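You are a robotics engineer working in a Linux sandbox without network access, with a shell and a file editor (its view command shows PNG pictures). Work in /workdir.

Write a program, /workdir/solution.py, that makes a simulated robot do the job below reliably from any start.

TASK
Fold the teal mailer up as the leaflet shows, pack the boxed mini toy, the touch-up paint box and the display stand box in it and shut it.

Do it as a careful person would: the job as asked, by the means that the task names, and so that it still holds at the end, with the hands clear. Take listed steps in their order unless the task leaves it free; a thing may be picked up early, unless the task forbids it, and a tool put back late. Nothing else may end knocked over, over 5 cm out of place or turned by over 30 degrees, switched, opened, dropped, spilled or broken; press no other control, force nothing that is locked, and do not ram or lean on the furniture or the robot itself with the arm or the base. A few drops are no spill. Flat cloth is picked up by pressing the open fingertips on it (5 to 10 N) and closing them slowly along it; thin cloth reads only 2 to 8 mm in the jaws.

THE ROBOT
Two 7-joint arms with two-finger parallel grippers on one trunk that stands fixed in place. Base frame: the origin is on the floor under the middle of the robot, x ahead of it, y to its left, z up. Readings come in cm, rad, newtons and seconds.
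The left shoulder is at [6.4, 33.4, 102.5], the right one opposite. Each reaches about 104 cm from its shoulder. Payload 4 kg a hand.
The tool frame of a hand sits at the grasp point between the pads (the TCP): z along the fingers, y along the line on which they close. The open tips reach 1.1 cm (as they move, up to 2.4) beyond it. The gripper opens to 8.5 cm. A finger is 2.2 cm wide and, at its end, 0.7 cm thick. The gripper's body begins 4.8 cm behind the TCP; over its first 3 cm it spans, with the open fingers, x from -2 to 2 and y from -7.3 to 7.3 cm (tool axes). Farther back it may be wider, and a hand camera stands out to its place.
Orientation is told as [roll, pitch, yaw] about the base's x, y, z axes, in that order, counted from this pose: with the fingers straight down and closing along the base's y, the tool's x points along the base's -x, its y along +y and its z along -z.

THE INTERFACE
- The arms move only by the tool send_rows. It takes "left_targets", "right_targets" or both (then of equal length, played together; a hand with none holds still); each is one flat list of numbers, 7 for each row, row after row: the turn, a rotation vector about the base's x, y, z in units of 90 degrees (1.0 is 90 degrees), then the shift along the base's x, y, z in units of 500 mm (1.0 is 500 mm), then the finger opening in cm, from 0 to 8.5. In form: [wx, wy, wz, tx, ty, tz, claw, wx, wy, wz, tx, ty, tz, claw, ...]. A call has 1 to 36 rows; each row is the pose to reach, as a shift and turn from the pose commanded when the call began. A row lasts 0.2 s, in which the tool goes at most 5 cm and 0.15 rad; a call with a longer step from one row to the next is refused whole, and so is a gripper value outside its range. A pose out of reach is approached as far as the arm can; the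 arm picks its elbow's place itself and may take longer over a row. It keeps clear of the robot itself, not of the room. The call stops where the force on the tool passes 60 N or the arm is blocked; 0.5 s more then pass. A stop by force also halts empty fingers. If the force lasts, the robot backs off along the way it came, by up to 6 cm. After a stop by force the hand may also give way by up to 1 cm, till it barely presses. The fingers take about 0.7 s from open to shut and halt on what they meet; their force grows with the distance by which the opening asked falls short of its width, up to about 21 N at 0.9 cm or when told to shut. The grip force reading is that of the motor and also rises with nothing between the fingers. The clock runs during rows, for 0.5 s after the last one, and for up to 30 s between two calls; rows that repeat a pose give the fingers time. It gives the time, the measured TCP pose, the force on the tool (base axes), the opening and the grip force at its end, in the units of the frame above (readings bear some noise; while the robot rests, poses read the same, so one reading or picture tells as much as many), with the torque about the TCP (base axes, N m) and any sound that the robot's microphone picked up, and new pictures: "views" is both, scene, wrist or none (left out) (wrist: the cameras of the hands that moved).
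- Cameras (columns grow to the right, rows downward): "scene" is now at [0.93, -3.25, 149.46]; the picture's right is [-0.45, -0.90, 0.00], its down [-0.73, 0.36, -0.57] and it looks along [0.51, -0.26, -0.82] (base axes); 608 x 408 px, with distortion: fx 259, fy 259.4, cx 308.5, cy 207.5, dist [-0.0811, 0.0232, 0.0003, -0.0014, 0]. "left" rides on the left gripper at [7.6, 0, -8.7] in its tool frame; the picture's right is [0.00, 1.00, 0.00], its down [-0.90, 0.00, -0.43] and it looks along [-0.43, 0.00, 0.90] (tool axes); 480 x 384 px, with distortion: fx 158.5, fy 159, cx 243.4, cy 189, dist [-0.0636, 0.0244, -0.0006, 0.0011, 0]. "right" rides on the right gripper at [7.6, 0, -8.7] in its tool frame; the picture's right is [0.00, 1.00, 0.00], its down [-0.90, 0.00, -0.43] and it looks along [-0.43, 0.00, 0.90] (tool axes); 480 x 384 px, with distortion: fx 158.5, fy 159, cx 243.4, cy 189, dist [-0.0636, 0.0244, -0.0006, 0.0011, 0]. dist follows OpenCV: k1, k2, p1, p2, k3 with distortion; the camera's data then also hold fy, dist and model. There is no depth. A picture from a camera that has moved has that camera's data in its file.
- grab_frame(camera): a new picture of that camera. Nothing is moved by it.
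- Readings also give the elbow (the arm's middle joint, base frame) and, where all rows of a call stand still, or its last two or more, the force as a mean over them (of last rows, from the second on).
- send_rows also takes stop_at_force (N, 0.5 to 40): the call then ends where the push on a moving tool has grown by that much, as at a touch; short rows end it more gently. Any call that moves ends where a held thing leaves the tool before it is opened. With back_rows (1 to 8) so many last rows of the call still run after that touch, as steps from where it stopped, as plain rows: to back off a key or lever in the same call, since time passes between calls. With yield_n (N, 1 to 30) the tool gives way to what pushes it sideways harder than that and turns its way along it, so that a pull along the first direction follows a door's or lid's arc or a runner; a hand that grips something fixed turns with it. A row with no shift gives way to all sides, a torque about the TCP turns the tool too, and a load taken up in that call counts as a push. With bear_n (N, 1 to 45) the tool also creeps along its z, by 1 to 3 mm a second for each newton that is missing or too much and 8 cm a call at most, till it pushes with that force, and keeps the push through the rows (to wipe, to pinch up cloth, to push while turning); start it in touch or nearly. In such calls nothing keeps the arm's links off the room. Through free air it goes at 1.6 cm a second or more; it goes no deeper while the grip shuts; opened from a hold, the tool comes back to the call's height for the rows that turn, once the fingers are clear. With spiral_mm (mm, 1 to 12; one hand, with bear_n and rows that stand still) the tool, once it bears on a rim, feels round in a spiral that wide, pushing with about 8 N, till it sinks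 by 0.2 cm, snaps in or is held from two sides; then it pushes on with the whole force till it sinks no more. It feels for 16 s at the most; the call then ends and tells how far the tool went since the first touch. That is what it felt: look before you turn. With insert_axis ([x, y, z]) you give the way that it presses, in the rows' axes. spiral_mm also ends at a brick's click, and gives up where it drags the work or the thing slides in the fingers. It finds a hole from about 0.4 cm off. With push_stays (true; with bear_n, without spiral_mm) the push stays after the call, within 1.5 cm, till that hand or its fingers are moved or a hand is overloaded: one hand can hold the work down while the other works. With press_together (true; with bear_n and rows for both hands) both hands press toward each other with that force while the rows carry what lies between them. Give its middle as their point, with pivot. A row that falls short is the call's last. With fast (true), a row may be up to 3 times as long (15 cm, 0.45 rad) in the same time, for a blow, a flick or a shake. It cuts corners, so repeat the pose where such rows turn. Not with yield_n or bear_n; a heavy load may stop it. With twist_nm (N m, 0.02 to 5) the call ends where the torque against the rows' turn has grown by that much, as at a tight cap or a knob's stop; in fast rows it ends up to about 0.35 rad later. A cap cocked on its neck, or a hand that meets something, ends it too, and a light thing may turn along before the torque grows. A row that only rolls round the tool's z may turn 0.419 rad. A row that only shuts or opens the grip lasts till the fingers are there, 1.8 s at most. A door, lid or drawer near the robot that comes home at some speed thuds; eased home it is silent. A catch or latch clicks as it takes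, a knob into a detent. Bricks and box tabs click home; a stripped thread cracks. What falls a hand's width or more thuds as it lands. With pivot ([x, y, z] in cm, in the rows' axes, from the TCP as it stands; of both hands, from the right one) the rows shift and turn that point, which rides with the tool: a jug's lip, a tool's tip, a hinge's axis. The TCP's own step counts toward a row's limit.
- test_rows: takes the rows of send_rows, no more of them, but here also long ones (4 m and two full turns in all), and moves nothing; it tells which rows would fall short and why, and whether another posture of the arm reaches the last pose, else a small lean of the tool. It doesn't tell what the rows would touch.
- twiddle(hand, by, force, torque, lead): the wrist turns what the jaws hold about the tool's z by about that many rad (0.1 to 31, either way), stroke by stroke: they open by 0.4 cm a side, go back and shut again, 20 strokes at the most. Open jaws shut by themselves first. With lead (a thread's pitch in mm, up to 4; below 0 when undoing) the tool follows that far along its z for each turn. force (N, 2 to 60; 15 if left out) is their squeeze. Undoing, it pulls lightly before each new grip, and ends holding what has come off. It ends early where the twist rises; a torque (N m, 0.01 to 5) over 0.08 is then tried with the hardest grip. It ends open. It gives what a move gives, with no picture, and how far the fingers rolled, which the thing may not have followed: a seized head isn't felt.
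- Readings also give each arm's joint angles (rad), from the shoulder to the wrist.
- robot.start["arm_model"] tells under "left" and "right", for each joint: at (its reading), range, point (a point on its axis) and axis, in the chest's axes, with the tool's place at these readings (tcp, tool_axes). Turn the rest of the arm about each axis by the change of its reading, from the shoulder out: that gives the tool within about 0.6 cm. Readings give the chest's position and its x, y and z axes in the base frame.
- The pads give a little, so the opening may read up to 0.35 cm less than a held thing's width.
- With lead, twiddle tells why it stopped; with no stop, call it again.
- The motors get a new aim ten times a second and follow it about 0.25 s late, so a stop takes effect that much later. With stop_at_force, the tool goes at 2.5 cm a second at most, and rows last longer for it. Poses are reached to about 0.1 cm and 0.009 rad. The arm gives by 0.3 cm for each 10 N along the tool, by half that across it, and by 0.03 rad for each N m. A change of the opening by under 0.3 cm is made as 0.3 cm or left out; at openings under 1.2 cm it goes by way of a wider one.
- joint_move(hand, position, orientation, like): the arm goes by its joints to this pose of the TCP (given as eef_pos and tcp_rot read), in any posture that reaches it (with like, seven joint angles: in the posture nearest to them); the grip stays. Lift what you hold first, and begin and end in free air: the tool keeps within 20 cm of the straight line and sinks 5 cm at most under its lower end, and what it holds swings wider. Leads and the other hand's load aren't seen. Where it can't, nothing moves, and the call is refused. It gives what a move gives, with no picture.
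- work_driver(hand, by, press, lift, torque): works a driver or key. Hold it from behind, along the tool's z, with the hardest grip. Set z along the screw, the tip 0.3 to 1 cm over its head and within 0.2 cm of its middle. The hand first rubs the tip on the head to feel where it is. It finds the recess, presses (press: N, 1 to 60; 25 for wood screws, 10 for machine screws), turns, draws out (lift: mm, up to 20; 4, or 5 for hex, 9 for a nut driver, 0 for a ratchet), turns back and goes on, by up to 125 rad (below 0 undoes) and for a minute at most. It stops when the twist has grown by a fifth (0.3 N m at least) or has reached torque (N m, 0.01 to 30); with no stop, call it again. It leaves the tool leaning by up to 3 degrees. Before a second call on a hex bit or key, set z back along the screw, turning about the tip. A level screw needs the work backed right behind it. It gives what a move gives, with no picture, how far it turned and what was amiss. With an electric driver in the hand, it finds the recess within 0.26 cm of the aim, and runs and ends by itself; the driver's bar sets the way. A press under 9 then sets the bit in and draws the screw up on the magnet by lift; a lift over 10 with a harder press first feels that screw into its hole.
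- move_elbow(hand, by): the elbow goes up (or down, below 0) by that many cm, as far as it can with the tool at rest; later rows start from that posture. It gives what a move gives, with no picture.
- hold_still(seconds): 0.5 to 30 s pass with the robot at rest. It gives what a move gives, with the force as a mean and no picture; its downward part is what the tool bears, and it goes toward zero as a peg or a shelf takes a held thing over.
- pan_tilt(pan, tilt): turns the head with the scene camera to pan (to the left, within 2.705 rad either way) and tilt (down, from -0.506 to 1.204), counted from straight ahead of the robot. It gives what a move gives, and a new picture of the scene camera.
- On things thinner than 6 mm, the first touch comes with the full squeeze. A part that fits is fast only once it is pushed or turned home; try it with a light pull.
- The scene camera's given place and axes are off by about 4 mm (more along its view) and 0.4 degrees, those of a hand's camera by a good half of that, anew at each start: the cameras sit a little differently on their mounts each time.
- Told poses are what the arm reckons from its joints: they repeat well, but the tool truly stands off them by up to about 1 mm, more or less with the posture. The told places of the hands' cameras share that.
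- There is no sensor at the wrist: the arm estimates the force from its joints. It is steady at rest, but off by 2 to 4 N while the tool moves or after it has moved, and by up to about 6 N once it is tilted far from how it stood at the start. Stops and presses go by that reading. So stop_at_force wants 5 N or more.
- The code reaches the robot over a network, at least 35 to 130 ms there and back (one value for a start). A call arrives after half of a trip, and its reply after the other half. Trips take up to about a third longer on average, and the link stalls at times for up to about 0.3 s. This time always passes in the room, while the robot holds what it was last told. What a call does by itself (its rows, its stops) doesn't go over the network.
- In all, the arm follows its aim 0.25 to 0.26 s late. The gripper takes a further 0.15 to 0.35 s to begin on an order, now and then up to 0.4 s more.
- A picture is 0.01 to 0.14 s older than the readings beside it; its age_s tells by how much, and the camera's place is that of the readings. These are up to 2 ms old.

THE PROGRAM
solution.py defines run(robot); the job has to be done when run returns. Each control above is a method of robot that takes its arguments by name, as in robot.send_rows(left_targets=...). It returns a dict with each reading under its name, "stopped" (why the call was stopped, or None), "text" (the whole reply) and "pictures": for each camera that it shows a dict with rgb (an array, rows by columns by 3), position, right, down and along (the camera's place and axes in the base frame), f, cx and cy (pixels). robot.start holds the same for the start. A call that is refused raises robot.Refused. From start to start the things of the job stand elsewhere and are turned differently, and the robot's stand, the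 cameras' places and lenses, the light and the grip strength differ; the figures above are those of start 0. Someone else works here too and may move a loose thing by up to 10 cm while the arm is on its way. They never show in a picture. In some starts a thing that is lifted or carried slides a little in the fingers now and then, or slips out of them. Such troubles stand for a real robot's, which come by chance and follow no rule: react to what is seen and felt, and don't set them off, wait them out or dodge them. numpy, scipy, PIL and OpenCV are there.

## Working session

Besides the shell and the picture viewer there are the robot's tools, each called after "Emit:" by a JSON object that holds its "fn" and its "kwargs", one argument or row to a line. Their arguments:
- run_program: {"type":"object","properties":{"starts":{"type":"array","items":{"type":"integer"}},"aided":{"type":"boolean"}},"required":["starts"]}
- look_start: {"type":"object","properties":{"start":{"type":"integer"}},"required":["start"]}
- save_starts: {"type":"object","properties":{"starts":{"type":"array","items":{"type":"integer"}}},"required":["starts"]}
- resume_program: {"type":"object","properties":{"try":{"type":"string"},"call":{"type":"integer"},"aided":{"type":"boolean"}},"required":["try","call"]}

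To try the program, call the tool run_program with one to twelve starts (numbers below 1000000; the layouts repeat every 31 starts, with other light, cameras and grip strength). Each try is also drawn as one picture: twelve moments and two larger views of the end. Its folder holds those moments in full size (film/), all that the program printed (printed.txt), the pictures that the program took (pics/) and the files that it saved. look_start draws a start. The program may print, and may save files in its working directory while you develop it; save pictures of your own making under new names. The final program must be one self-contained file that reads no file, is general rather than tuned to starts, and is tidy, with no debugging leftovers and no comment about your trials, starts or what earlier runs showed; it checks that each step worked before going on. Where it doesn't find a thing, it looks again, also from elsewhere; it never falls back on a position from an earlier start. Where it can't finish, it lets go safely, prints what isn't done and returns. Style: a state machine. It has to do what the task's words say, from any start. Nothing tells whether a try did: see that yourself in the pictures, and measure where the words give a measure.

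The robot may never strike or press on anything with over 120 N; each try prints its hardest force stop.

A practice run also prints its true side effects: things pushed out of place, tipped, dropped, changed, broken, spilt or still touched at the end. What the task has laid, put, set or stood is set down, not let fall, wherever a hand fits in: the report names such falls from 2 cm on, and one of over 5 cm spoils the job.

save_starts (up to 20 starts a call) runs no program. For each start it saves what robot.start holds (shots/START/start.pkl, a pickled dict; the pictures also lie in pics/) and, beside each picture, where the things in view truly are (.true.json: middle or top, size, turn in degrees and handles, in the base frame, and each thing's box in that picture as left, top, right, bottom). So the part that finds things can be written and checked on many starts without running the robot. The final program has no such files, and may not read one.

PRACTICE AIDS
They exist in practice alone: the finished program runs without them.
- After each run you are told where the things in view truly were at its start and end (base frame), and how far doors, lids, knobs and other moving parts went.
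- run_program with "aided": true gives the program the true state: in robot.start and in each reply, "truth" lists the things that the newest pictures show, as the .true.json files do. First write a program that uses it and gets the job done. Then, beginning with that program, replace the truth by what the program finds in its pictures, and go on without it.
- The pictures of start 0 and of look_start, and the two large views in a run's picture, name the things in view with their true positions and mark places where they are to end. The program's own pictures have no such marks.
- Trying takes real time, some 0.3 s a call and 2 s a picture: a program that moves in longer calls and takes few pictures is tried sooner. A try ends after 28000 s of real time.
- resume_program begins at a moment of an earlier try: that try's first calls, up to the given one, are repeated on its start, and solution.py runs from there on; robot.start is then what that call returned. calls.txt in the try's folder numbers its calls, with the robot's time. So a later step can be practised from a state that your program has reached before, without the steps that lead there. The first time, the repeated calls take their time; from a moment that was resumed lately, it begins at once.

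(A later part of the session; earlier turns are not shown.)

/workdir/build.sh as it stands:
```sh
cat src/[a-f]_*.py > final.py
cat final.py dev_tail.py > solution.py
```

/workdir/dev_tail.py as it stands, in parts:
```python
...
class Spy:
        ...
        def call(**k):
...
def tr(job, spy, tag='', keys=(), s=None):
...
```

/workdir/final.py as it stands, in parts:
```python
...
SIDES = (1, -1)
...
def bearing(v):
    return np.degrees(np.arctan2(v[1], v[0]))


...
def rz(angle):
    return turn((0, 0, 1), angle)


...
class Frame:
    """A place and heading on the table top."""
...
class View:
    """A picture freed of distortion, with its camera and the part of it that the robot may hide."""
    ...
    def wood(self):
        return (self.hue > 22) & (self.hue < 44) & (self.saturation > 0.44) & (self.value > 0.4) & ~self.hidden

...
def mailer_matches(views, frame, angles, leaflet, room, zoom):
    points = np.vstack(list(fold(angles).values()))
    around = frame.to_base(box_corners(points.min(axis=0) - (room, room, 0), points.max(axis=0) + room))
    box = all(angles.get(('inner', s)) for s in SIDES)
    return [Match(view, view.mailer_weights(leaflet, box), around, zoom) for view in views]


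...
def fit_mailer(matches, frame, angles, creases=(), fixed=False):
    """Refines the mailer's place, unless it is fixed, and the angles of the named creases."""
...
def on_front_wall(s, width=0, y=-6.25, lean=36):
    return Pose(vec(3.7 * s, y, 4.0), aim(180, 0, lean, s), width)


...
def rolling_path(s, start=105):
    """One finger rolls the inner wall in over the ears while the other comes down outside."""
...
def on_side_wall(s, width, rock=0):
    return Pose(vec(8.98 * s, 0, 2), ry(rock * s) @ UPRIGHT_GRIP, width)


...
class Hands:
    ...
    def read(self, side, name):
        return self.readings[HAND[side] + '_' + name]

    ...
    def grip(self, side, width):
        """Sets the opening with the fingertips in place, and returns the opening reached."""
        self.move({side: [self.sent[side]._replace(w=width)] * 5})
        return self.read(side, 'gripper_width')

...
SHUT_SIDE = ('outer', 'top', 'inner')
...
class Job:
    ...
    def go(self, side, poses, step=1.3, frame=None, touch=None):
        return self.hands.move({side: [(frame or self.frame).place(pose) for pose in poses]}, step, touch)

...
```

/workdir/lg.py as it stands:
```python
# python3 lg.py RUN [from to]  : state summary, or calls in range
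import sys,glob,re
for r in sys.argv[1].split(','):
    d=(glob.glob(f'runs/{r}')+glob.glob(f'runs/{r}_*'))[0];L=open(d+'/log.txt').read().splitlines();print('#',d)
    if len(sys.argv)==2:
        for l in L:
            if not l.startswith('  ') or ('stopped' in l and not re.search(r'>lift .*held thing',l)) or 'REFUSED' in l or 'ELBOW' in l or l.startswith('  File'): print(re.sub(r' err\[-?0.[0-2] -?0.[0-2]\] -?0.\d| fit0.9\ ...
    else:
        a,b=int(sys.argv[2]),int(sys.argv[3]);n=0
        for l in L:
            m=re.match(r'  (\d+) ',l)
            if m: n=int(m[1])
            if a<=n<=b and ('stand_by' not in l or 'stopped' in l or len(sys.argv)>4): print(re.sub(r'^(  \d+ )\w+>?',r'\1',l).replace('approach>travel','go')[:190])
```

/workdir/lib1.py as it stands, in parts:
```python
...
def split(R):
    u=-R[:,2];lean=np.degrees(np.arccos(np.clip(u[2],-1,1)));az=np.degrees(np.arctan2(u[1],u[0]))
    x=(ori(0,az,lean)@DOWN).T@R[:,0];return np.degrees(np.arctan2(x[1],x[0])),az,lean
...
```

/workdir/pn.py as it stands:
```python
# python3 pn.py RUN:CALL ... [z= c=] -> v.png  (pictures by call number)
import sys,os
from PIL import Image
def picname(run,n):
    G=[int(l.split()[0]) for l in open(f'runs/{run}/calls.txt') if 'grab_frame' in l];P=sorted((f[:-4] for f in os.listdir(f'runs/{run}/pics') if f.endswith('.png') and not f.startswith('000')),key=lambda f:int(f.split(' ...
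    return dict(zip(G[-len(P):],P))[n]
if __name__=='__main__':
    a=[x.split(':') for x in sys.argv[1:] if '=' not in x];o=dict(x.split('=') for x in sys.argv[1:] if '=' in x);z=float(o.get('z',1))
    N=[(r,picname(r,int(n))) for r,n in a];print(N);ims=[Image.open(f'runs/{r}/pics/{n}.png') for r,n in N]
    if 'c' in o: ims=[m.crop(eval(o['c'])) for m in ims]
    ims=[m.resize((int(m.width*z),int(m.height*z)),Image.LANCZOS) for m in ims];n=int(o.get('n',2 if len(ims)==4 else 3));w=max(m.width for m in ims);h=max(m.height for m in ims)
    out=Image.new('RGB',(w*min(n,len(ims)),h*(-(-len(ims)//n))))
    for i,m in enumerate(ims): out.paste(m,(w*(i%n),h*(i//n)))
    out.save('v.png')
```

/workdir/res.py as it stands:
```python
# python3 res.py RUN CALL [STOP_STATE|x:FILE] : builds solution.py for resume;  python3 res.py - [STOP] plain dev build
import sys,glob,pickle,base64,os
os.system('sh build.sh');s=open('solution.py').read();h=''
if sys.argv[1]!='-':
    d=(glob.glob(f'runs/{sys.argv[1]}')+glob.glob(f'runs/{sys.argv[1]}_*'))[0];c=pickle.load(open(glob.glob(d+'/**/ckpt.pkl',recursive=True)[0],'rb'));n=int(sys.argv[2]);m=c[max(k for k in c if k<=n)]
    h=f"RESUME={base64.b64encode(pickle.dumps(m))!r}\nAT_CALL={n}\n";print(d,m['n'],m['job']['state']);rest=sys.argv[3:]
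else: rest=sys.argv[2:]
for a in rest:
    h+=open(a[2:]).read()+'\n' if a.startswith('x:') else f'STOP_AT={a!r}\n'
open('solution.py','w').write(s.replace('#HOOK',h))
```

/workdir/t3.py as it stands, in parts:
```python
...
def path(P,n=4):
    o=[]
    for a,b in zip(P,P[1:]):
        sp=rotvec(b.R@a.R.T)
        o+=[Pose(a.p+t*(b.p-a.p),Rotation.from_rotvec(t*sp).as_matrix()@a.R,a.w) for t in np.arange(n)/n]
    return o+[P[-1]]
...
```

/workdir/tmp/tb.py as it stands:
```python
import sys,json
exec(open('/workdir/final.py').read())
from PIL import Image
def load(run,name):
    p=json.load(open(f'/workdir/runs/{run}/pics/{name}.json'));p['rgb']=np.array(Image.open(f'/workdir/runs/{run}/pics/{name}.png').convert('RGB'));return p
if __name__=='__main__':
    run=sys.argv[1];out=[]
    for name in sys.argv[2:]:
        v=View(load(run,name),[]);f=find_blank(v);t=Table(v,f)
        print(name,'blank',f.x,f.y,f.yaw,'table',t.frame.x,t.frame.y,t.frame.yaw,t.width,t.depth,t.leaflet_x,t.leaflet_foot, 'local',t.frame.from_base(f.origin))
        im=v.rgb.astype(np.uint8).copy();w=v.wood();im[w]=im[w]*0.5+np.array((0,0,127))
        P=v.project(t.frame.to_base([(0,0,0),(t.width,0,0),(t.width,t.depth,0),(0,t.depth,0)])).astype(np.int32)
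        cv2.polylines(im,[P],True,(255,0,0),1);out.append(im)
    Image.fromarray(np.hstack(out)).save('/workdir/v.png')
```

```bash
cd /workdir
python3 - <<'EOF'
L=[l.split() for l in open('runs/073_start154/calls.txt')]
o=[]
for l in L:
    if 165<=int(l[0])<=421: o.append(f"{l[0]}:{float(l[1]):.0f}{ {'send_rows':'','grab_frame':'G','hold_still':'H','test_rows':'T','joint_move':'J','move_elbow':'E'}[l[3]]}")
print(' '.join(o))
EOF
python3 lg.py 074_start154 | head -40; python3 lg.py 074_start171 | head -40
```

```text
165:339 166:341 167:343 168:347E 169:348 170:348T 171:354 172:359H 173:363 174:366 175:366T 176:370 177:376H 178:378 179:378 180:379 181:383 182:386 183:386G 184:386G 185:386G 186:391 187:391G 188:392 189:394 190:397 191:397T 192:400 193:402H 194:404 195:405 196:406 197:408 198:410 199:413 200:413G 201:414 202:414T 203:416 204:418 205:423 206:423 207:424T 208:425 209:426 210:428 211:431 212:436 213:438 214:441 215:444 216:447 217:449 218:453H 219:455 220:458 221:460 222:465 223:465G 224:465G 225:466G 226:471 227:471G 228:472 229:472T 230:474 231:476 232:480 233:482 234:482T 235:488 236:490 237:494 238:496 239:497 240:500 241:501 242:502 243:505 244:510 245:515 246:518 247:529J 248:533 249:533G 250:533G 251:534G 252:539 253:539G 254:541 255:541T 256:543 257:544 258:549 259:551 260:553 261:554 262:554T 263:561 264:563 265:566 266:568 267:570 268:572 269:577H 270:578 271:579 272:582 273:585 274:589 275:592 276:594 277:597 278:598 279:599G 280:599G 281:599G 282:605 283:605G 284:606 285:606T 286:608 287:610 288:611 289:614 290:615 291:626J 292:634 293:636 294:637E 295:637T 296:643 297:645 298:648 299:650 300:652 301:654 302:657 303:658 304:660 305:663 306:665 307:666 308:668 309:679J 310:683 311:683G 312:683G 313:683G 314:690 315:690G 316:691 317:691T 318:693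 319:695 320:700 321:702 322:704 323:707 324:709 325:710 326:712 327:712 328:714 329:716E 330:717 331:719 332:721E 333:723 334:724 335:726 336:727 337:729 338:730 339:732 340:733 341:735 342:737 343:737G 344:738G 345:738G 346:743 347:743G 348:745 349:745T 350:747 351:748 352:750 353:752 354:761 355:764 356:766 357:768 358:770 359:772 360:773 361:774 362:775 363:777 364:778 365:780 366:782 367:783 368:785 369:786 370:787 371:789 372:792 373:792G 374:792G 375:792G 376:796 377:798 378:799 379:814J 380:818 381:818G 382:819 383:819T 384:821 385:823 386:824 387:827 388:830 389:834 390:834G 391:834G 392:834G 393:840 394:840G 395:841 396:841T 397:843 398:845 399:849 400:852 401:854 402:855 403:855T 404:861 405:862 406:866 407:868 408:869 409:872 410:873 411:874 412:877 413:881 414:883 415:884 416:896J 417:900 418:900G 419:900G 420:900G
# runs/074_start154
== survey 0-9 M(54.6 -2.4 -35) mini[-0.1 0.0]-1 paint[0.4 0.0]0 stand[0.4 0.1]-1
== clear the way 9-30 M(54.7 -2.3 -35) mini[-0.2 0.1]-2 paint[0.4 0.0]0 stand[0.4 0.1]1
== overhang 30-42 M(48.9 -8.5 -31)
== back crease 42-64 M(48.6 -8.4 -31) back=29/29
== front wall 64-80 M(48.6 -8.3 -31) front=88/85 back=29/29
== work place 80-102 M(53.1 -3.8 -76) front=82/81 back=28/28
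== back wall 102-120 M(53.0 -3.9 -75) err[-0.1 0.1] 1.1 front=76/74 back=93/92
== ears 120-143 M(53.1 -3.8 -75) front=78/75 back=83/82
== ears 143-165 M(53.0 -3.8 -75) front=80/77 back=82/81
== side walls 165-205 M(53.1 -3.7 -75) err[-0.1 0.3] -0.1 wR=-4/0 wL=11/10
== side walls 205-232 M(53.0 -3.8 -74) err[-0.0 0.2] 1.0 wR=1/0 wL=9/10
== pack 232-258 M(53.0 -3.8 -74) err[-0.0 0.1] 1.2 wR=2/0 wL=9/10 mini[-0.1 0.1]0 paint[0.4 0.0]0 stand@[5.0 0.3 1.1]3
== pack 258-285 M(53.0 -3.9 -74) err[0.0 0.2] 1.2 wR=3/0 wL=9/10 mini[0.0 0.1]1 stand@[4.9 0.5 1.1]3 paint@[-5.0 0.3 1.2]0
== pack 285-310 M(53.0 -3.8 -74) wR=2/0 wL=9/10 paint@[-5.0 0.3 1.2]0 stand@[4.9 0.5 1.1]3 mini@[-0.0 0.2 1.6]1
== pack 310-314 M(53.0 -3.8 -74) wR=2/0 wL=9/10 mini@[-0.0 0.2 1.6]1 paint@[-5.0 0.3 1.2]0 stand@[4.9 0.5 1.1]3
== wings 314-331 M(53.1 -3.6 -74) err[-0.1 0.4] -0.1 wR=93/90 wL=11/10
== wings 331-348 M(53.4 -3.5 -74) err[-0.1 0.4] -0.4 wR=94/90 wL=91/89
== flap 348-370 M(53.5 -3.6 -74) err[-0.0 0.3] 0.5 flap=54/52
== shut 370-388 M(53.3 -3.7 -75) lid=90/90 flap=90/90
== press home 388-400 M(53.3 -3.6 -75) lid=90/91 flap=90/89
real 1156 s
# runs/074_start171
== survey 0-9 M(56.4 -2.1 -21) mini[-0.1 -0.4]1 paint[0.2 -0.1]-1 stand[0.3 -0.1]1
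== clear the way 9-30 M(56.4 -2.1 -21) mini[-0.2 -0.3]1 paint[0.2 -0.1]-0 stand[0.2 -0.1]1
== clear the way 30-48 M(56.4 -2.1 -21) mini[-0.2 -0.4]3 stand[0.3 -0.1]0 paint[0.0 -0.0]-2
== overhang 48-59 M(51.2 -7.2 -18)
== back crease 59-79 M(51.0 -7.1 -18) back=28/29
== front wall 79-95 M(51.0 -7.1 -18) front=89/85 back=28/28
== work place 95-110 M(54.7 -0.3 -73) front=87/85 back=28/28
== back wall 110-127 M(54.2 -0.6 -71) front=86/85 back=89/87
== back wall 127-143 M(54.0 -0.6 -71) front=80 back=94/94
== ears 143-164 M(54.1 -0.5 -71) front=78/75 back=84/83
== ears 164-186 M(54.1 -0.6 -71) front=80/76 back=83/82
!! side walls 224 Trouble('a hand fell short of its goal')
== side walls 186-224 M(54.1 -0.6 -71) wR=0/0 wL=0/1
== side walls 227-259 M(54.3 -0.6 -70) err[0.0 0.1] 1.0 wR=4/0 wL=0/1
== pack 259-285 M(54.3 -0.6 -70) err[0.0 0.1] 1.0 wR=4/0 wL=1/1 mini[-1.5 1.2]-84 paint[0.0 -0.0]-2 stand@[5.0 0.6 1.1]5
== pack 285-312 M(54.3 -0.6 -70) err[0.1 0.1] 1.0 wR=5/0 wL=0/1 mini[-1.5 1.3]-82 stand@[4.9 0.6 1.1]5 paint@[-4.9 0.2 1.2]-1
!! pack 320 Trouble('the boxed mini toy is not where it seemed to be')
== pack 312-320 M(54.3 -0.6 -70) err[0.0 0.0] 1.0 wR=4/0 wL=0/1 mini[-0.1 -0.0]-0 paint@[-4.9 0.2 1.2]-1 stand@[4.9 0.6 1.1]5
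== pack 328-353 M(54.3 -0.6 -70) err[0.0 0.1] 1.1 wR=5/0 wL=0/1 paint@[-4.9 0.1 1.2]-1 stand@[5.0 0.6 1.1]5 mini@[-0.0 0.2 1.6]1
== pack 353-357 M(54.3 -0.6 -70) err[0.0 0.1] 1.2 wR=5/0 wL=-0/1 mini@[-0.0 0.2 1.6]1 paint@[-4.9 0.1 1.2]-1 stand@[5.0 0.6 1.1]5
== lid place 357-372 M(53.3 4.2 -90) wR=1/0 wL=4/1 mini@[0.1 0.2 1.6]1 paint@[-4.9 0.1 1.2]0 stand@[5.1 0.6 1.1]5
== wings 372-390 M(53.6 4.1 -90) err[0.1 0.4] -0.1 wR=94/90 wL=3/1
== wings 390-408 M(54.0 4.1 -90) err[0.0 0.5] -0.3 wR=94/89 wL=92/90
== flap 408-430 M(54.0 4.1 -90) flap=54/51
== shut 430-453 M(54.0 4.2 -90) lid=90/91 flap=90/89
== press home 453-464 M(54.0 4.2 -90) lid=91/91 flap=91
real 1263 s
```

```bash
cd /workdir; R=073_start154; python3 pn.py $R:183 $R:184 $R:185 $R:223 $R:224 $R:225 $R:249 $R:250 $R:251 z=1.0; python3 lg.py 074_start154 165 205; python3 lg.py 074_start171 205 226
```

```text
[('073_start154', '213_scene'), ('073_start154', '214_right'), ('073_start154', '215_left'), ('073_start154', '256_scene'), ('073_start154', '257_right'), ('073_start154', '258_left'), ('073_start154', '284_scene'), ('073_start154', '285_right'), ('073_start154', '286_left')]
# runs/074_start154
  166 square_back_wall>pin>go>follow r9 p[18.5 0.6 10.0] F[2 2 -1] w6.48
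  168 square_back_wall>pin>approach>get_ready>travel>follow r4 p[18.4 0.6 1.4] F[3 1 1] w6.48
  169 square_back_wall>pin>press r4 p[18.5 0.6 0.8] F[1 -2 32] w6.91 g11.3
  170 square_back_wall>stroke>get_ready>travel>follow l6 p[-12.6 12.6 16.5] F[2 -1 1] w0.00
  172 square_back_wall>stroke l9 p[-12.7 6.0 13.5] F[3 2 2] w0.00
  173 square_back_wall>stroke>wait r0 p[18.5 0.6 0.8] F[1 -2 32] w6.91 g11.2 l0 p[-12.7 6.0 13.5] F[3 2 2] w0.00
  174 square_back_wall>stroke l5 p[-12.7 12.5 16.6] F[2 -1 1] w0.00
  175 square_back_wall>lift r2 p[18.5 0.2 4.8] F[1 1 -2] w6.48 stopped in row 2 (right hand): the held thing left the tool; the commanded pose is now the measured one
  176 square_back_wall>lift r1 p[18.5 0.3 5.1] F[2 2 -2] w6.48
  179 hold_front_wall>go>follow r9 p[3.7 -7.1 11.4] F[2 2 0] w4.49
  181 hold_front_wall>approach>get_ready>travel>follow r3 p[3.7 -7.2 8.5] F[2 1 0] w4.49
  183 hold_front_wall r6 p[3.7 -6.2 4.0] F[2 1 -1] w0.29
  184 hold_front_wall>grip r5 p[3.7 -6.2 4.0] F[2 1 -1] w0.29
  185 roll>get_ready>travel>follow l19 p[-26.0 0.0 3.5] F[2 1 2] w0.00
  186 roll>get_ready>travel>follow l1 p[-26.0 0.0 2.0] F[3 -2 3] w0.00
  188 roll r5 p[4.3 -6.3 6.1] F[3 2 -1] w0.29
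  189 roll l4 p[-21.3 -0.0 1.8] F[1 -1 1] w0.00
  190 roll r5 p[3.6 -6.2 4.0] F[3 2 3] w0.29 l5 p[-20.2 -0.0 4.4] F[2 -1 1] w0.00
  191 roll l11 p[-9.8 -0.1 11.4] F[-1 -1 2] w0.00
  192 roll l22 p[-8.8 -0.2 2.2] F[4 -1 5] w2.04
  193 lock>grip l5 p[-9.1 -0.1 2.3] F[1 -2 9] w0.91
  194 lock l13 p[-9.0 -0.1 2.0] F[0 1 1] w0.91 heard: click, click
  195 lock>grip l6 p[-9.0 -0.1 2.0] F[-1 -0 2] w3.05
  196 lock l6 p[-8.7 1.0 8.4] F[1 -3 2] w0.00
  197 lock l8 p[-8.7 1.0 6.8] F[0 -5 30] w0.00
  198 lock>wait r0 p[3.6 -6.2 4.0] F[2 3 2] w0.29 l0 p[-8.7 1.0 6.8] F[0 -5 31] w0.00
  199 lock l5 p[-8.8 0.9 10.4] F[2 -1 0] w0.00
  200 release_front_wall r10 p[3.7 -6.6 9.9] F[2 2 -1] w4.49
== side walls 165-205 t424 M(53.1 -3.7 -75) err[-0.1 0.3] -0.1 wR=-4/0 wL=11/10
# runs/074_start171
  205 hold_front_wall>grip r5 p[3.7 -6.3 4.0] F[1 2 2] w0.29
  206 roll>get_ready>travel>follow l14 p[-24.7 1.1 7.2] F[0 -0 0] w0.00
  207 roll>get_ready>travel>follow l6 p[-25.9 -0.0 2.0] F[-1 -1 1] w0.00
  209 roll r5 p[4.2 -6.2 6.2] F[0 0 0] w0.29
  210 roll l4 p[-21.2 0.0 1.8] F[-2 -1 0] w0.00
  211 roll r5 p[3.6 -6.2 4.1] F[1 1 0] w0.29 l5 p[-20.1 -0.0 4.3] F[0 -1 -1] w0.00
  212 roll l11 p[-9.7 0.0 11.3] F[1 0 1] w0.00
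  213 roll l22 p[-8.5 -0.0 2.2] F[7 1 7] w2.43
  214 lock>grip l5 p[-8.5 -0.0 2.2] F[7 0 7] w2.40
  215 lock l13 p[-8.9 0.1 2.1] F[3 2 7] w0.96
  216 lock l13 p[-9.0 0.1 1.9] F[2 -2 3] w0.91 heard: click, click
  217 lock>grip l6 p[-8.9 0.0 2.0] F[2 2 2] w3.01
  218 lock l6 p[-8.7 1.0 8.4] F[3 1 1] w0.00
  219 lock l8 p[-8.5 1.0 6.8] F[-4 -5 29] w0.00
  220 lock>wait r0 p[3.7 -6.3 4.1] F[1 1 0] w0.29 l0 p[-8.5 1.0 6.8] F[-3 -4 28] w0.00
  221 lock l5 p[-8.7 1.0 10.4] F[3 -0 2] w0.00
  222 release_front_wall r10 p[3.6 -6.6 10.0] F[0 2 1] w4.51
!! side walls 224 Trouble('a hand fell short of its goal')
== side walls 186-224 t474 M(54.1 -0.6 -71) err[0.0 0.1] -0.1 wR=0/0 wL=0/1
```

View /workdir/v.png

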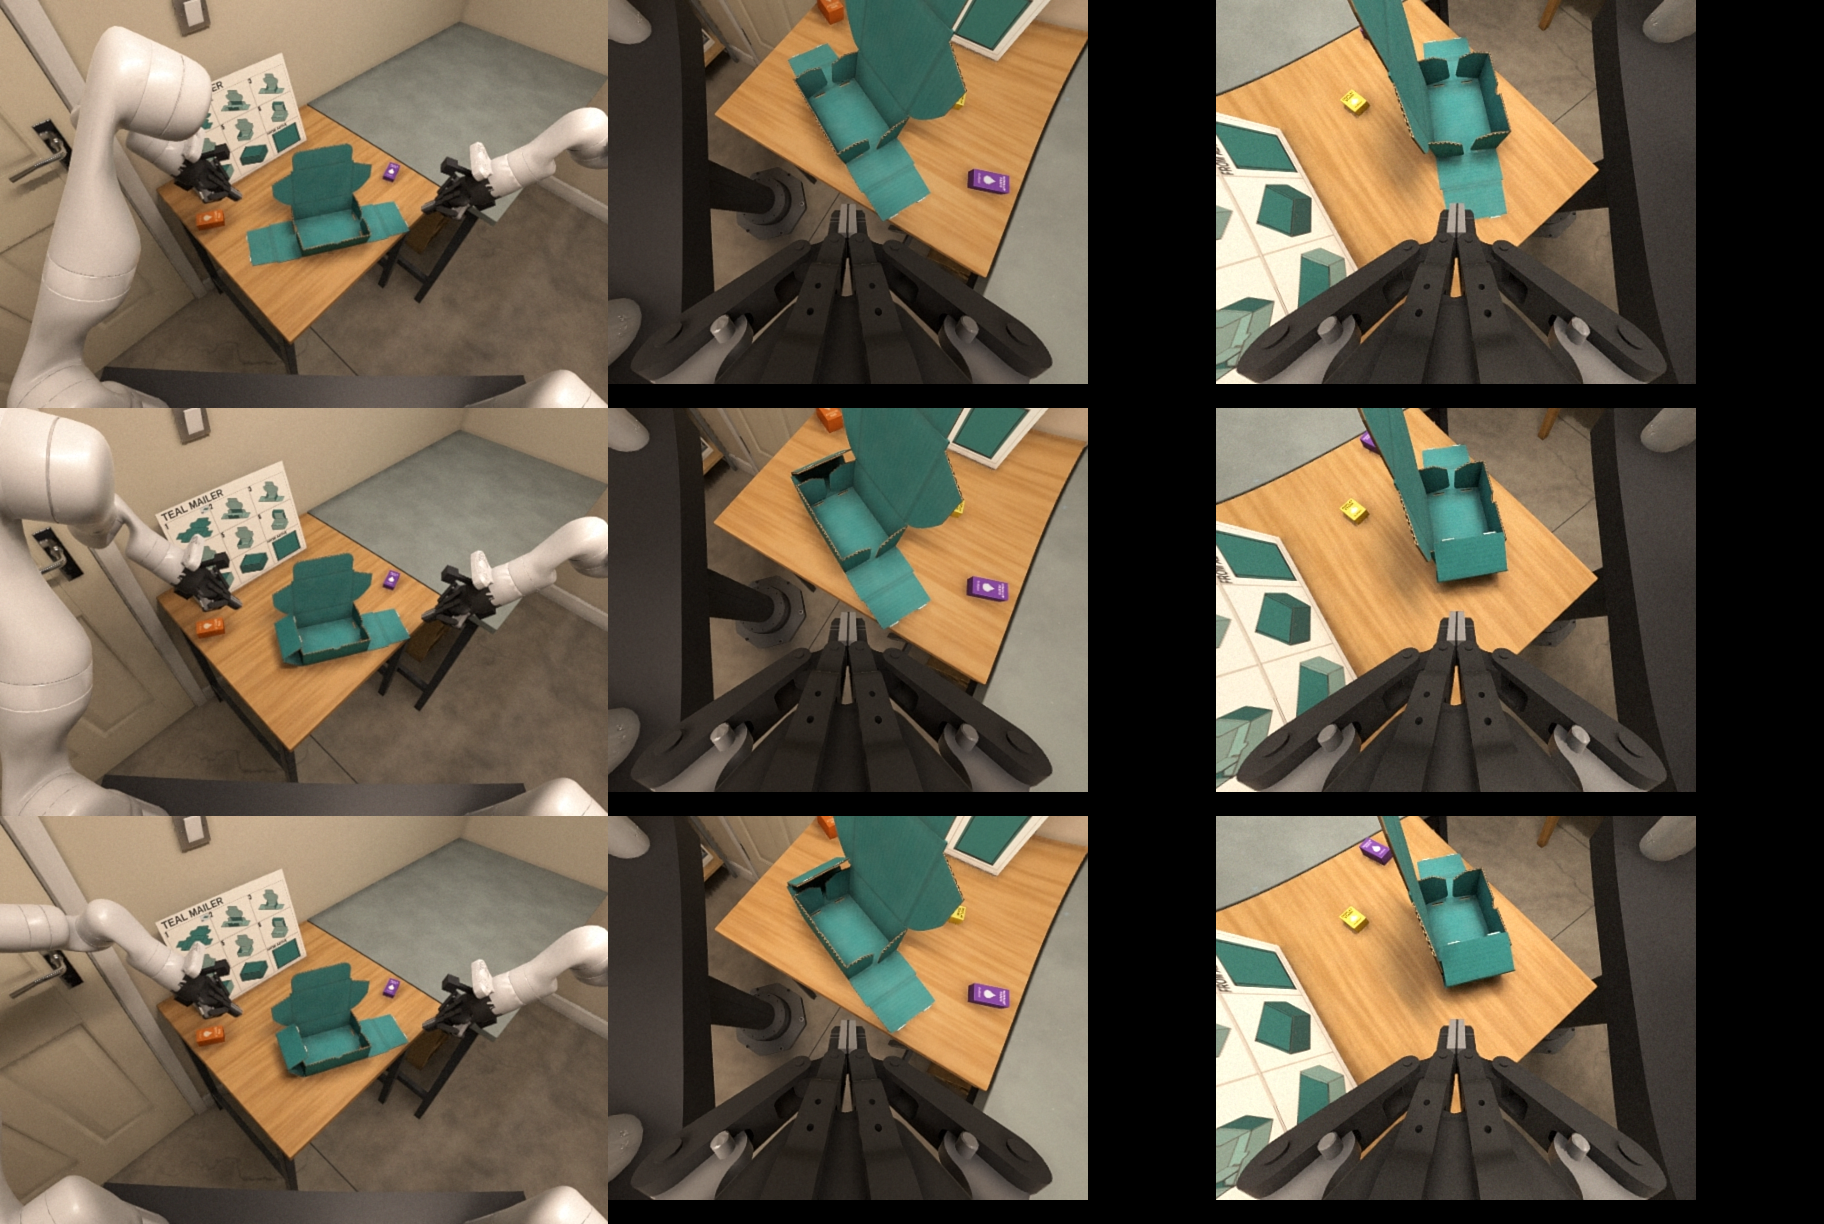

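```bash
cd /workdir; cat > tmp/e154.py <<'EOF'
def experiment(job, spy):
    s = -1; h = job.hands
    m, g = h.sent[1], on_front_wall(1)
    yaw = bearing((m.R @ g.R.T)[:, 0]); o = m.p - rz(yaw) @ g.p
    job.frame = Frame(o[0], o[1], yaw); print('frame', o, yaw)
    K = [(k, s) for k in SHUT_SIDE] + [('front ear', s), ('back ear', s), 'front', 'back']
    tr(job, spy, 'start', K, s)
    P = rolling_path(s)
    job.go(s, P[:7], 0.9); tr(job, spy, 'r195', K, s)
    job.go(s, P[7:10], 0.9); tr(job, spy, 'r240', K, s)
    job.go(s, P[10:], 0.9); tr(job, spy, 'rolled', K, s)
    h.grip(s, 0); tr(job, spy, 'grip', K, s)
    for r in (8, 16, 0, -8, 0):
        job.go(s, [on_side_wall(s, 0, r)] * 2, 0.4); tr(job, spy, f'rock{r}', K, s)
    print(h.read(s, 'joint angles'))
EOF
python3 res.py 074_start154 165 x:tmp/e154.py
```

```text
runs/074_start154 165 ears
```

Emit:
{"fn": "resume_program", "kwargs": {
  "try": "073_start154",
  "call": 211,
  "aided": true
}}

```text
start 154: the program ran to its end; ended at 449 s after 21 calls; force stops 0; side effects: mailer front is still touched; mailer left side is still touched; mailer left inner is still touched; picture: runs/075_start154/film.png
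truly, at the start (base frame, cm): teal mailer middle [54.6, -2.5, 74.1], turned -35.0 degrees; boxed mini toy middle [56.1, 30.0, 75.3], turned -165.0 degrees; teal mailer inside top [54.8, -2.2, 74.3], turned -35.0 degrees; touch-up paint box middle [76.7, -24.7, 74.9], turned -116.0 degrees; display stand box middle [80.5, -6.8, 74.8], turned -128.0 degrees; teal mailer left back ear middle [50.3, 11.8, 74.1], turned to 0.0 degrees (shut 90.0, open 0.0); teal mailer left inner wall middle [38.8, 8.7, 74.1], turned to 0.0 degrees (shut 90.0, open 0.0); teal mailer left wall top middle [41.6, 6.8, 74.1], turned to 0.0 degrees (shut 90.0, open 0.0); teal mailer left outer wall middle [44.4, 4.7, 74.1], turned to 0.0 degrees (shut 90.0, open 0.0); teal mailer right front ear middle [58.9, -16.8, 74.1], turned to -0.0 degrees (shut 90.0, open 0.0); teal mailer front wall middle [49.2, -10.1, 74.1], turned to 0.0 degrees (shut 90.0, open 0.0); teal mailer left lid wing middle [56.8, 18.7, 74.1], turned to 0.0 degrees (shut 90.0, open 0.0); teal mailer left front ear middle [39.7, -3.2, 74.1], turned to -0.0 degrees (shut 90.0, open 0.0); teal mailer back wall middle [60.0, 5.1, 74.1], turned to -0.0 degrees (shut 90.0, open 0.0); teal mailer right outer wall middle [64.8, -9.8, 74.1], turned to 0.0 degrees (shut 90.0, open 0.0); teal mailer right wall top middle [67.6, -11.8, 74.1], turned to 0.0 degrees (shut 90.0, open 0.0)
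truly, at the end (base frame, cm): teal mailer middle [53.5, -4.0, 74.3], turned -74.0 degrees; boxed mini toy middle [56.1, 30.0, 75.3], turned -165.0 degrees; teal mailer inside top [53.9, -3.8, 74.4], turned -74.0 degrees; touch-up paint box middle [76.7, -24.7, 74.9], turned -116.0 degrees; teal mailer left inner wall middle [51.1, 4.4, 77.8], turned to 118.9 degrees (shut 90.0, open 0.0); teal mailer left outer wall middle [51.0, 5.0, 77.5], turned to 90.4 degrees (shut 90.0, open 0.0); teal mailer left wall top middle [51.1, 4.6, 80.8], turned to 60.7 degrees (shut 90.0, open 0.0); teal mailer left front ear middle [47.8, 3.7, 77.4], turned to 89.9 degrees (shut 90.0, open 0.0); teal mailer left back ear middle [54.7, 5.7, 77.6], turned to 89.9 degrees (shut 90.0, open 0.0); teal mailer front wall middle [47.6, -5.7, 77.4], turned to 89.9 degrees (shut 90.0, open 0.0); teal mailer right front ear middle [52.8, -13.6, 77.2], turned to 89.6 degrees (shut 90.0, open 0.0); teal mailer right back ear middle [59.8, -11.9, 77.5], turned to 83.2 degrees (shut 90.0, open 0.0); teal mailer right outer wall middle [57.0, -16.0, 74.2], turned to 0.8 degrees (shut 90.0, open 0.0); teal mailer back wall middle [59.8, -2.2, 77.4], turned to 83.1 degrees (shut 90.0, open 0.0); teal mailer left lid wing middle [57.7, 8.1, 86.6], turned to 7.8 degrees (shut 90.0, open 0.0); teal mailer right wall top middle [58.0, -19.3, 74.3], turned to 1.2 degrees (shut 90.0, open 0.0)
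truly, parts that move: teal mailer left back ear turns from 90 (shut) to 0 (open) degrees: 0 at the start, -67.9 to 144.1 on the way, 89.9 at the end; teal mailer left inner wall turns from 90 (shut) to 0 (open) degrees: 0 at the start, 0 to 119.3 on the way, 118.9 at the end; teal mailer left wall top turns from 90 (shut) to 0 (open) degrees: 0 at the start, -0.6 to 73.4 on the way, 60.7 at the end; teal mailer left outer wall turns from 90 (shut) to 0 (open) degrees: 0 at the start, 0 to 90.4 on the way, 90.4 at the end; teal mailer right front ear turns from 90 (shut) to 0 (open) degrees: -0 at the start, -25.5 to 154.9 on the way, 89.6 at the end; teal mailer front wall turns from 90 (shut) to 0 (open) degrees: 0 at the start, 0 to 145.6 on the way, 89.9 at the end; teal mailer left lid wing turns from 90 (shut) to 0 (open) degrees: 0 at the start, 0 to 10.6 on the way, 7.8 at the end; teal mailer left front ear turns from 90 (shut) to 0 (open) degrees: -0 at the start, -25.5 to 150.2 on the way, 89.9 at the end
frame [53.68694777 -3.73945213 74.01819253] -73.86432016419324
start    168 d[0.1 -0.1]-0.1 oL=86.8 tL=6.8 iL=6.1 feL=89.4 beL=88.8 front=89.9 back=nan tip[8.57 13.24] F[-1 -0 3] w0.00 clicks0
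r195     170 d[0.1 -0.1]-0.1 oL=90.3 tL=73.3 iL=38.6 feL=89.9 beL=95.7 front=89.7 back=81.4 tip[2.88 4.31] F[1 -0 6] w6.43 clicks0
r240     172 d[0.1 -0.1]-0.1 oL=88.6 tL=70.4 iL=84.9 feL=89.5 beL=89.4 front=89.7 back=81.7 tip[6.11 1.12] F[5 -0 3] w3.84 clicks0
rolled   174 d[-0.1 -0.2]0.9 oL=89.5 tL=69.8 iL=103.8 feL=89.5 beL=89.7 front=89.7 back=82.2 tilt1 tip[8.00 0.53] F[4 -1 0] w1.51 clicks0
grip     176 d[0.1 -0.1]-0.1 oL=90.0 tL=69.5 iL=110.6 feL=89.6 beL=89.6 front=89.7 back=83.1 tilt1 tip[8.70 0.48] F[1 -0 0] w0.91 clicks0
rock8    178 d[0.0 -0.1]0.9 oL=90.3 tL=61.9 iL=117.7 feL=89.8 beL=89.8 front=89.8 back=83.1 tilt2 tip[8.68 0.56] F[7 -0 -0] w1.20 clicks0
rock16   180 d[0.0 -0.1]-0.1 oL=90.3 tL=59.6 iL=119.3 feL=89.8 beL=89.8 front=89.9 back=83.1 tilt2 tip[8.62 0.58] F[10 1 1] w1.85 clicks0
rock0    182 d[0.1 -0.1]-0.1 oL=90.3 tL=61.5 iL=118.2 feL=89.9 beL=89.9 front=89.9 back=83.1 tip[8.69 0.56] F[1 0 2] w0.91 clicks0
rock-8   184 d[0.3 -0.1]-0.1 oL=90.4 tL=62.5 iL=117.2 feL=90.0 beL=90.0 front=89.9 back=83.1 tilt2 tip[8.69 0.55] F[-3 -0 7] w1.15 clicks0
rock0    186 d[0.2 -0.3]-0.1 oL=90.4 tL=60.7 iL=118.9 feL=89.9 beL=89.9 front=89.9 back=83.1 tilt1 tip[8.69 0.57] F[5 -1 4] w0.91 clicks0
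[1.466, 1.138, 1.26, 1.838, -1.176, 0.801, -0.066]
```

```bash
cd /workdir
grep -h -E "^== (back wall|ears)" runs/072*/log.txt | sed -E 's/ t[0-9]+ M\([^)]*\)//; s/err\[[^]]*\] [-0-9.]+//' | cut -c1-70 | head -70
```

```text
== back wall 116-132 front=81 back=89
== back wall 132-148 front=79 back=94
== ears 148-169 front=76 back=82
== ears 169-193 front=78 back=80
== back wall 105-121 front=83 back=90
== back wall 121-137 front=80 back=94
== ears 137-158 front=79 back=82
== ears 158-183 front=80 back=81
== back wall 123-141 front=85 back=90
== back wall 141-158 front=76 back=96
== ears 158-179 front=78 back=84
== ears 179-201 front=79 back=83
== back wall 146-179 front=86 back=86
== back wall 179-197 front=82 back=92
== back wall 197-215 front=75 back=96
== ears 215-242 front=78 back=84
== ears 242-291 front=107 back=83
== back wall 71-87 front=85 back=89
== back wall 87-103 front=79 back=95
== ears 103-124 front=79 back=85
== ears 124-145 front=79 back=84
== back wall 173-190 front=85 back=88
== back wall 190-206 front=82 back=93
== ears 206-227 front=75 back=84
== ears 227-249 front=78 back=82
== back wall 126-143 front=82 back=87
== back wall 143-160 front=79 back=93
== ears 160-183 front=79 back=82
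== ears 183-208 front=76 back=81
== back wall 142-162 front=85 back=88
== back wall 162-180 front=81 back=93
== ears 180-204 front=78 back=82
== ears 204-233 front=78 back=82
== back wall 116-134 front=84 back=89
== back wall 134-150 front=81 back=93
== ears 150-173 front=77 back=83
== ears 173-196 front=80 back=81
== back wall 147-164 front=85 back=89
== back wall 164-180 front=81 back=93
== ears 180-202 front=78 back=84
== ears 202-230 front=79 back=82
== back wall 112-129 front=75 back=93
== ears 129-150 front=79 back=82
== ears 150-172 front=78 back=81
== back wall 155-173 front=80 back=89
== back wall 173-189 front=79 back=94
== ears 189-211 front=78 back=84
== ears 211-234 front=79 back=82
```

```bash
cd /workdir; cat > tmp/ang.py <<'EOF'
# estimate the wall angles offline from pictures of a run: python3 tmp/ang.py RUN x y yaw call...
import sys
sys.path.insert(0,'/workdir')
from pn import picname
exec(open('/workdir/tmp/tb.py').read().split("if __name__")[0])
run=sys.argv[1];frame=Frame(*map(float,sys.argv[2:5]))
for c in sys.argv[5:]:
    c,ears=c.split(':');c=int(c)
    views=[View(load(run,picname(run,c+i)),[]) for i in range(3)]
    ang={'lid':0,'front':78,'back':88}
    for s in SIDES[:int(ears)]:
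        ang['front ear',s]=ang['back ear',s]=85
    m=mailer_matches(views,frame,ang,None,9,2)
    f,a=fit_mailer(m,frame,ang,['back','front'])
    print(c,round(f.x,1),round(f.y,1),round(f.yaw,1),{k:round(v) for k,v in a.items() if isinstance(k,str)})
EOF
python3 - <<'EOF'
L=[l.split() for l in open('/workdir/runs/073_start154/calls.txt')]
print(' '.join(f"{l[0]}:{float(l[1]):.0f}{ {'send_rows':'','grab_frame':'G','hold_still':'H','test_rows':'T','joint_move':'J','move_elbow':'E'}[l[3]]}" for l in L[85:190]))
EOF
```

```text
86:172 87:175 88:175G 89:175G 90:175G 91:183 92:185 93:188 94:188G 95:189 96:189T 97:191 98:193 99:197 100:199 101:203 102:206 103:206G 104:206G 105:206G 106:211 107:211G 108:212 109:214 110:216 111:218 112:220 113:220T 114:226 115:234H 116:239 117:240 118:241 119:244 120:246 121:246G 122:246G 123:246G 124:250 125:250G 126:252 127:254 128:256 129:256T 130:261 131:269H 132:273 133:274 134:275 135:278 136:281 137:281G 138:281G 139:281G 140:285 141:286 142:286G 143:287 144:289 145:294 146:294T 147:300 148:305H 149:308 150:312 151:312T 152:316 153:321H 154:323 155:324 156:325 157:328 158:330 159:331 160:331G 161:331G 162:331G 163:337 164:337G 165:339 166:341 167:343 168:347E 169:348 170:348T 171:354 172:359H 173:363 174:366 175:366T 176:370 177:376H 178:378 179:378 180:379 181:383 182:386 183:386G 184:386G 185:386G 186:391 187:391G 188:392 189:394 190:397
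```

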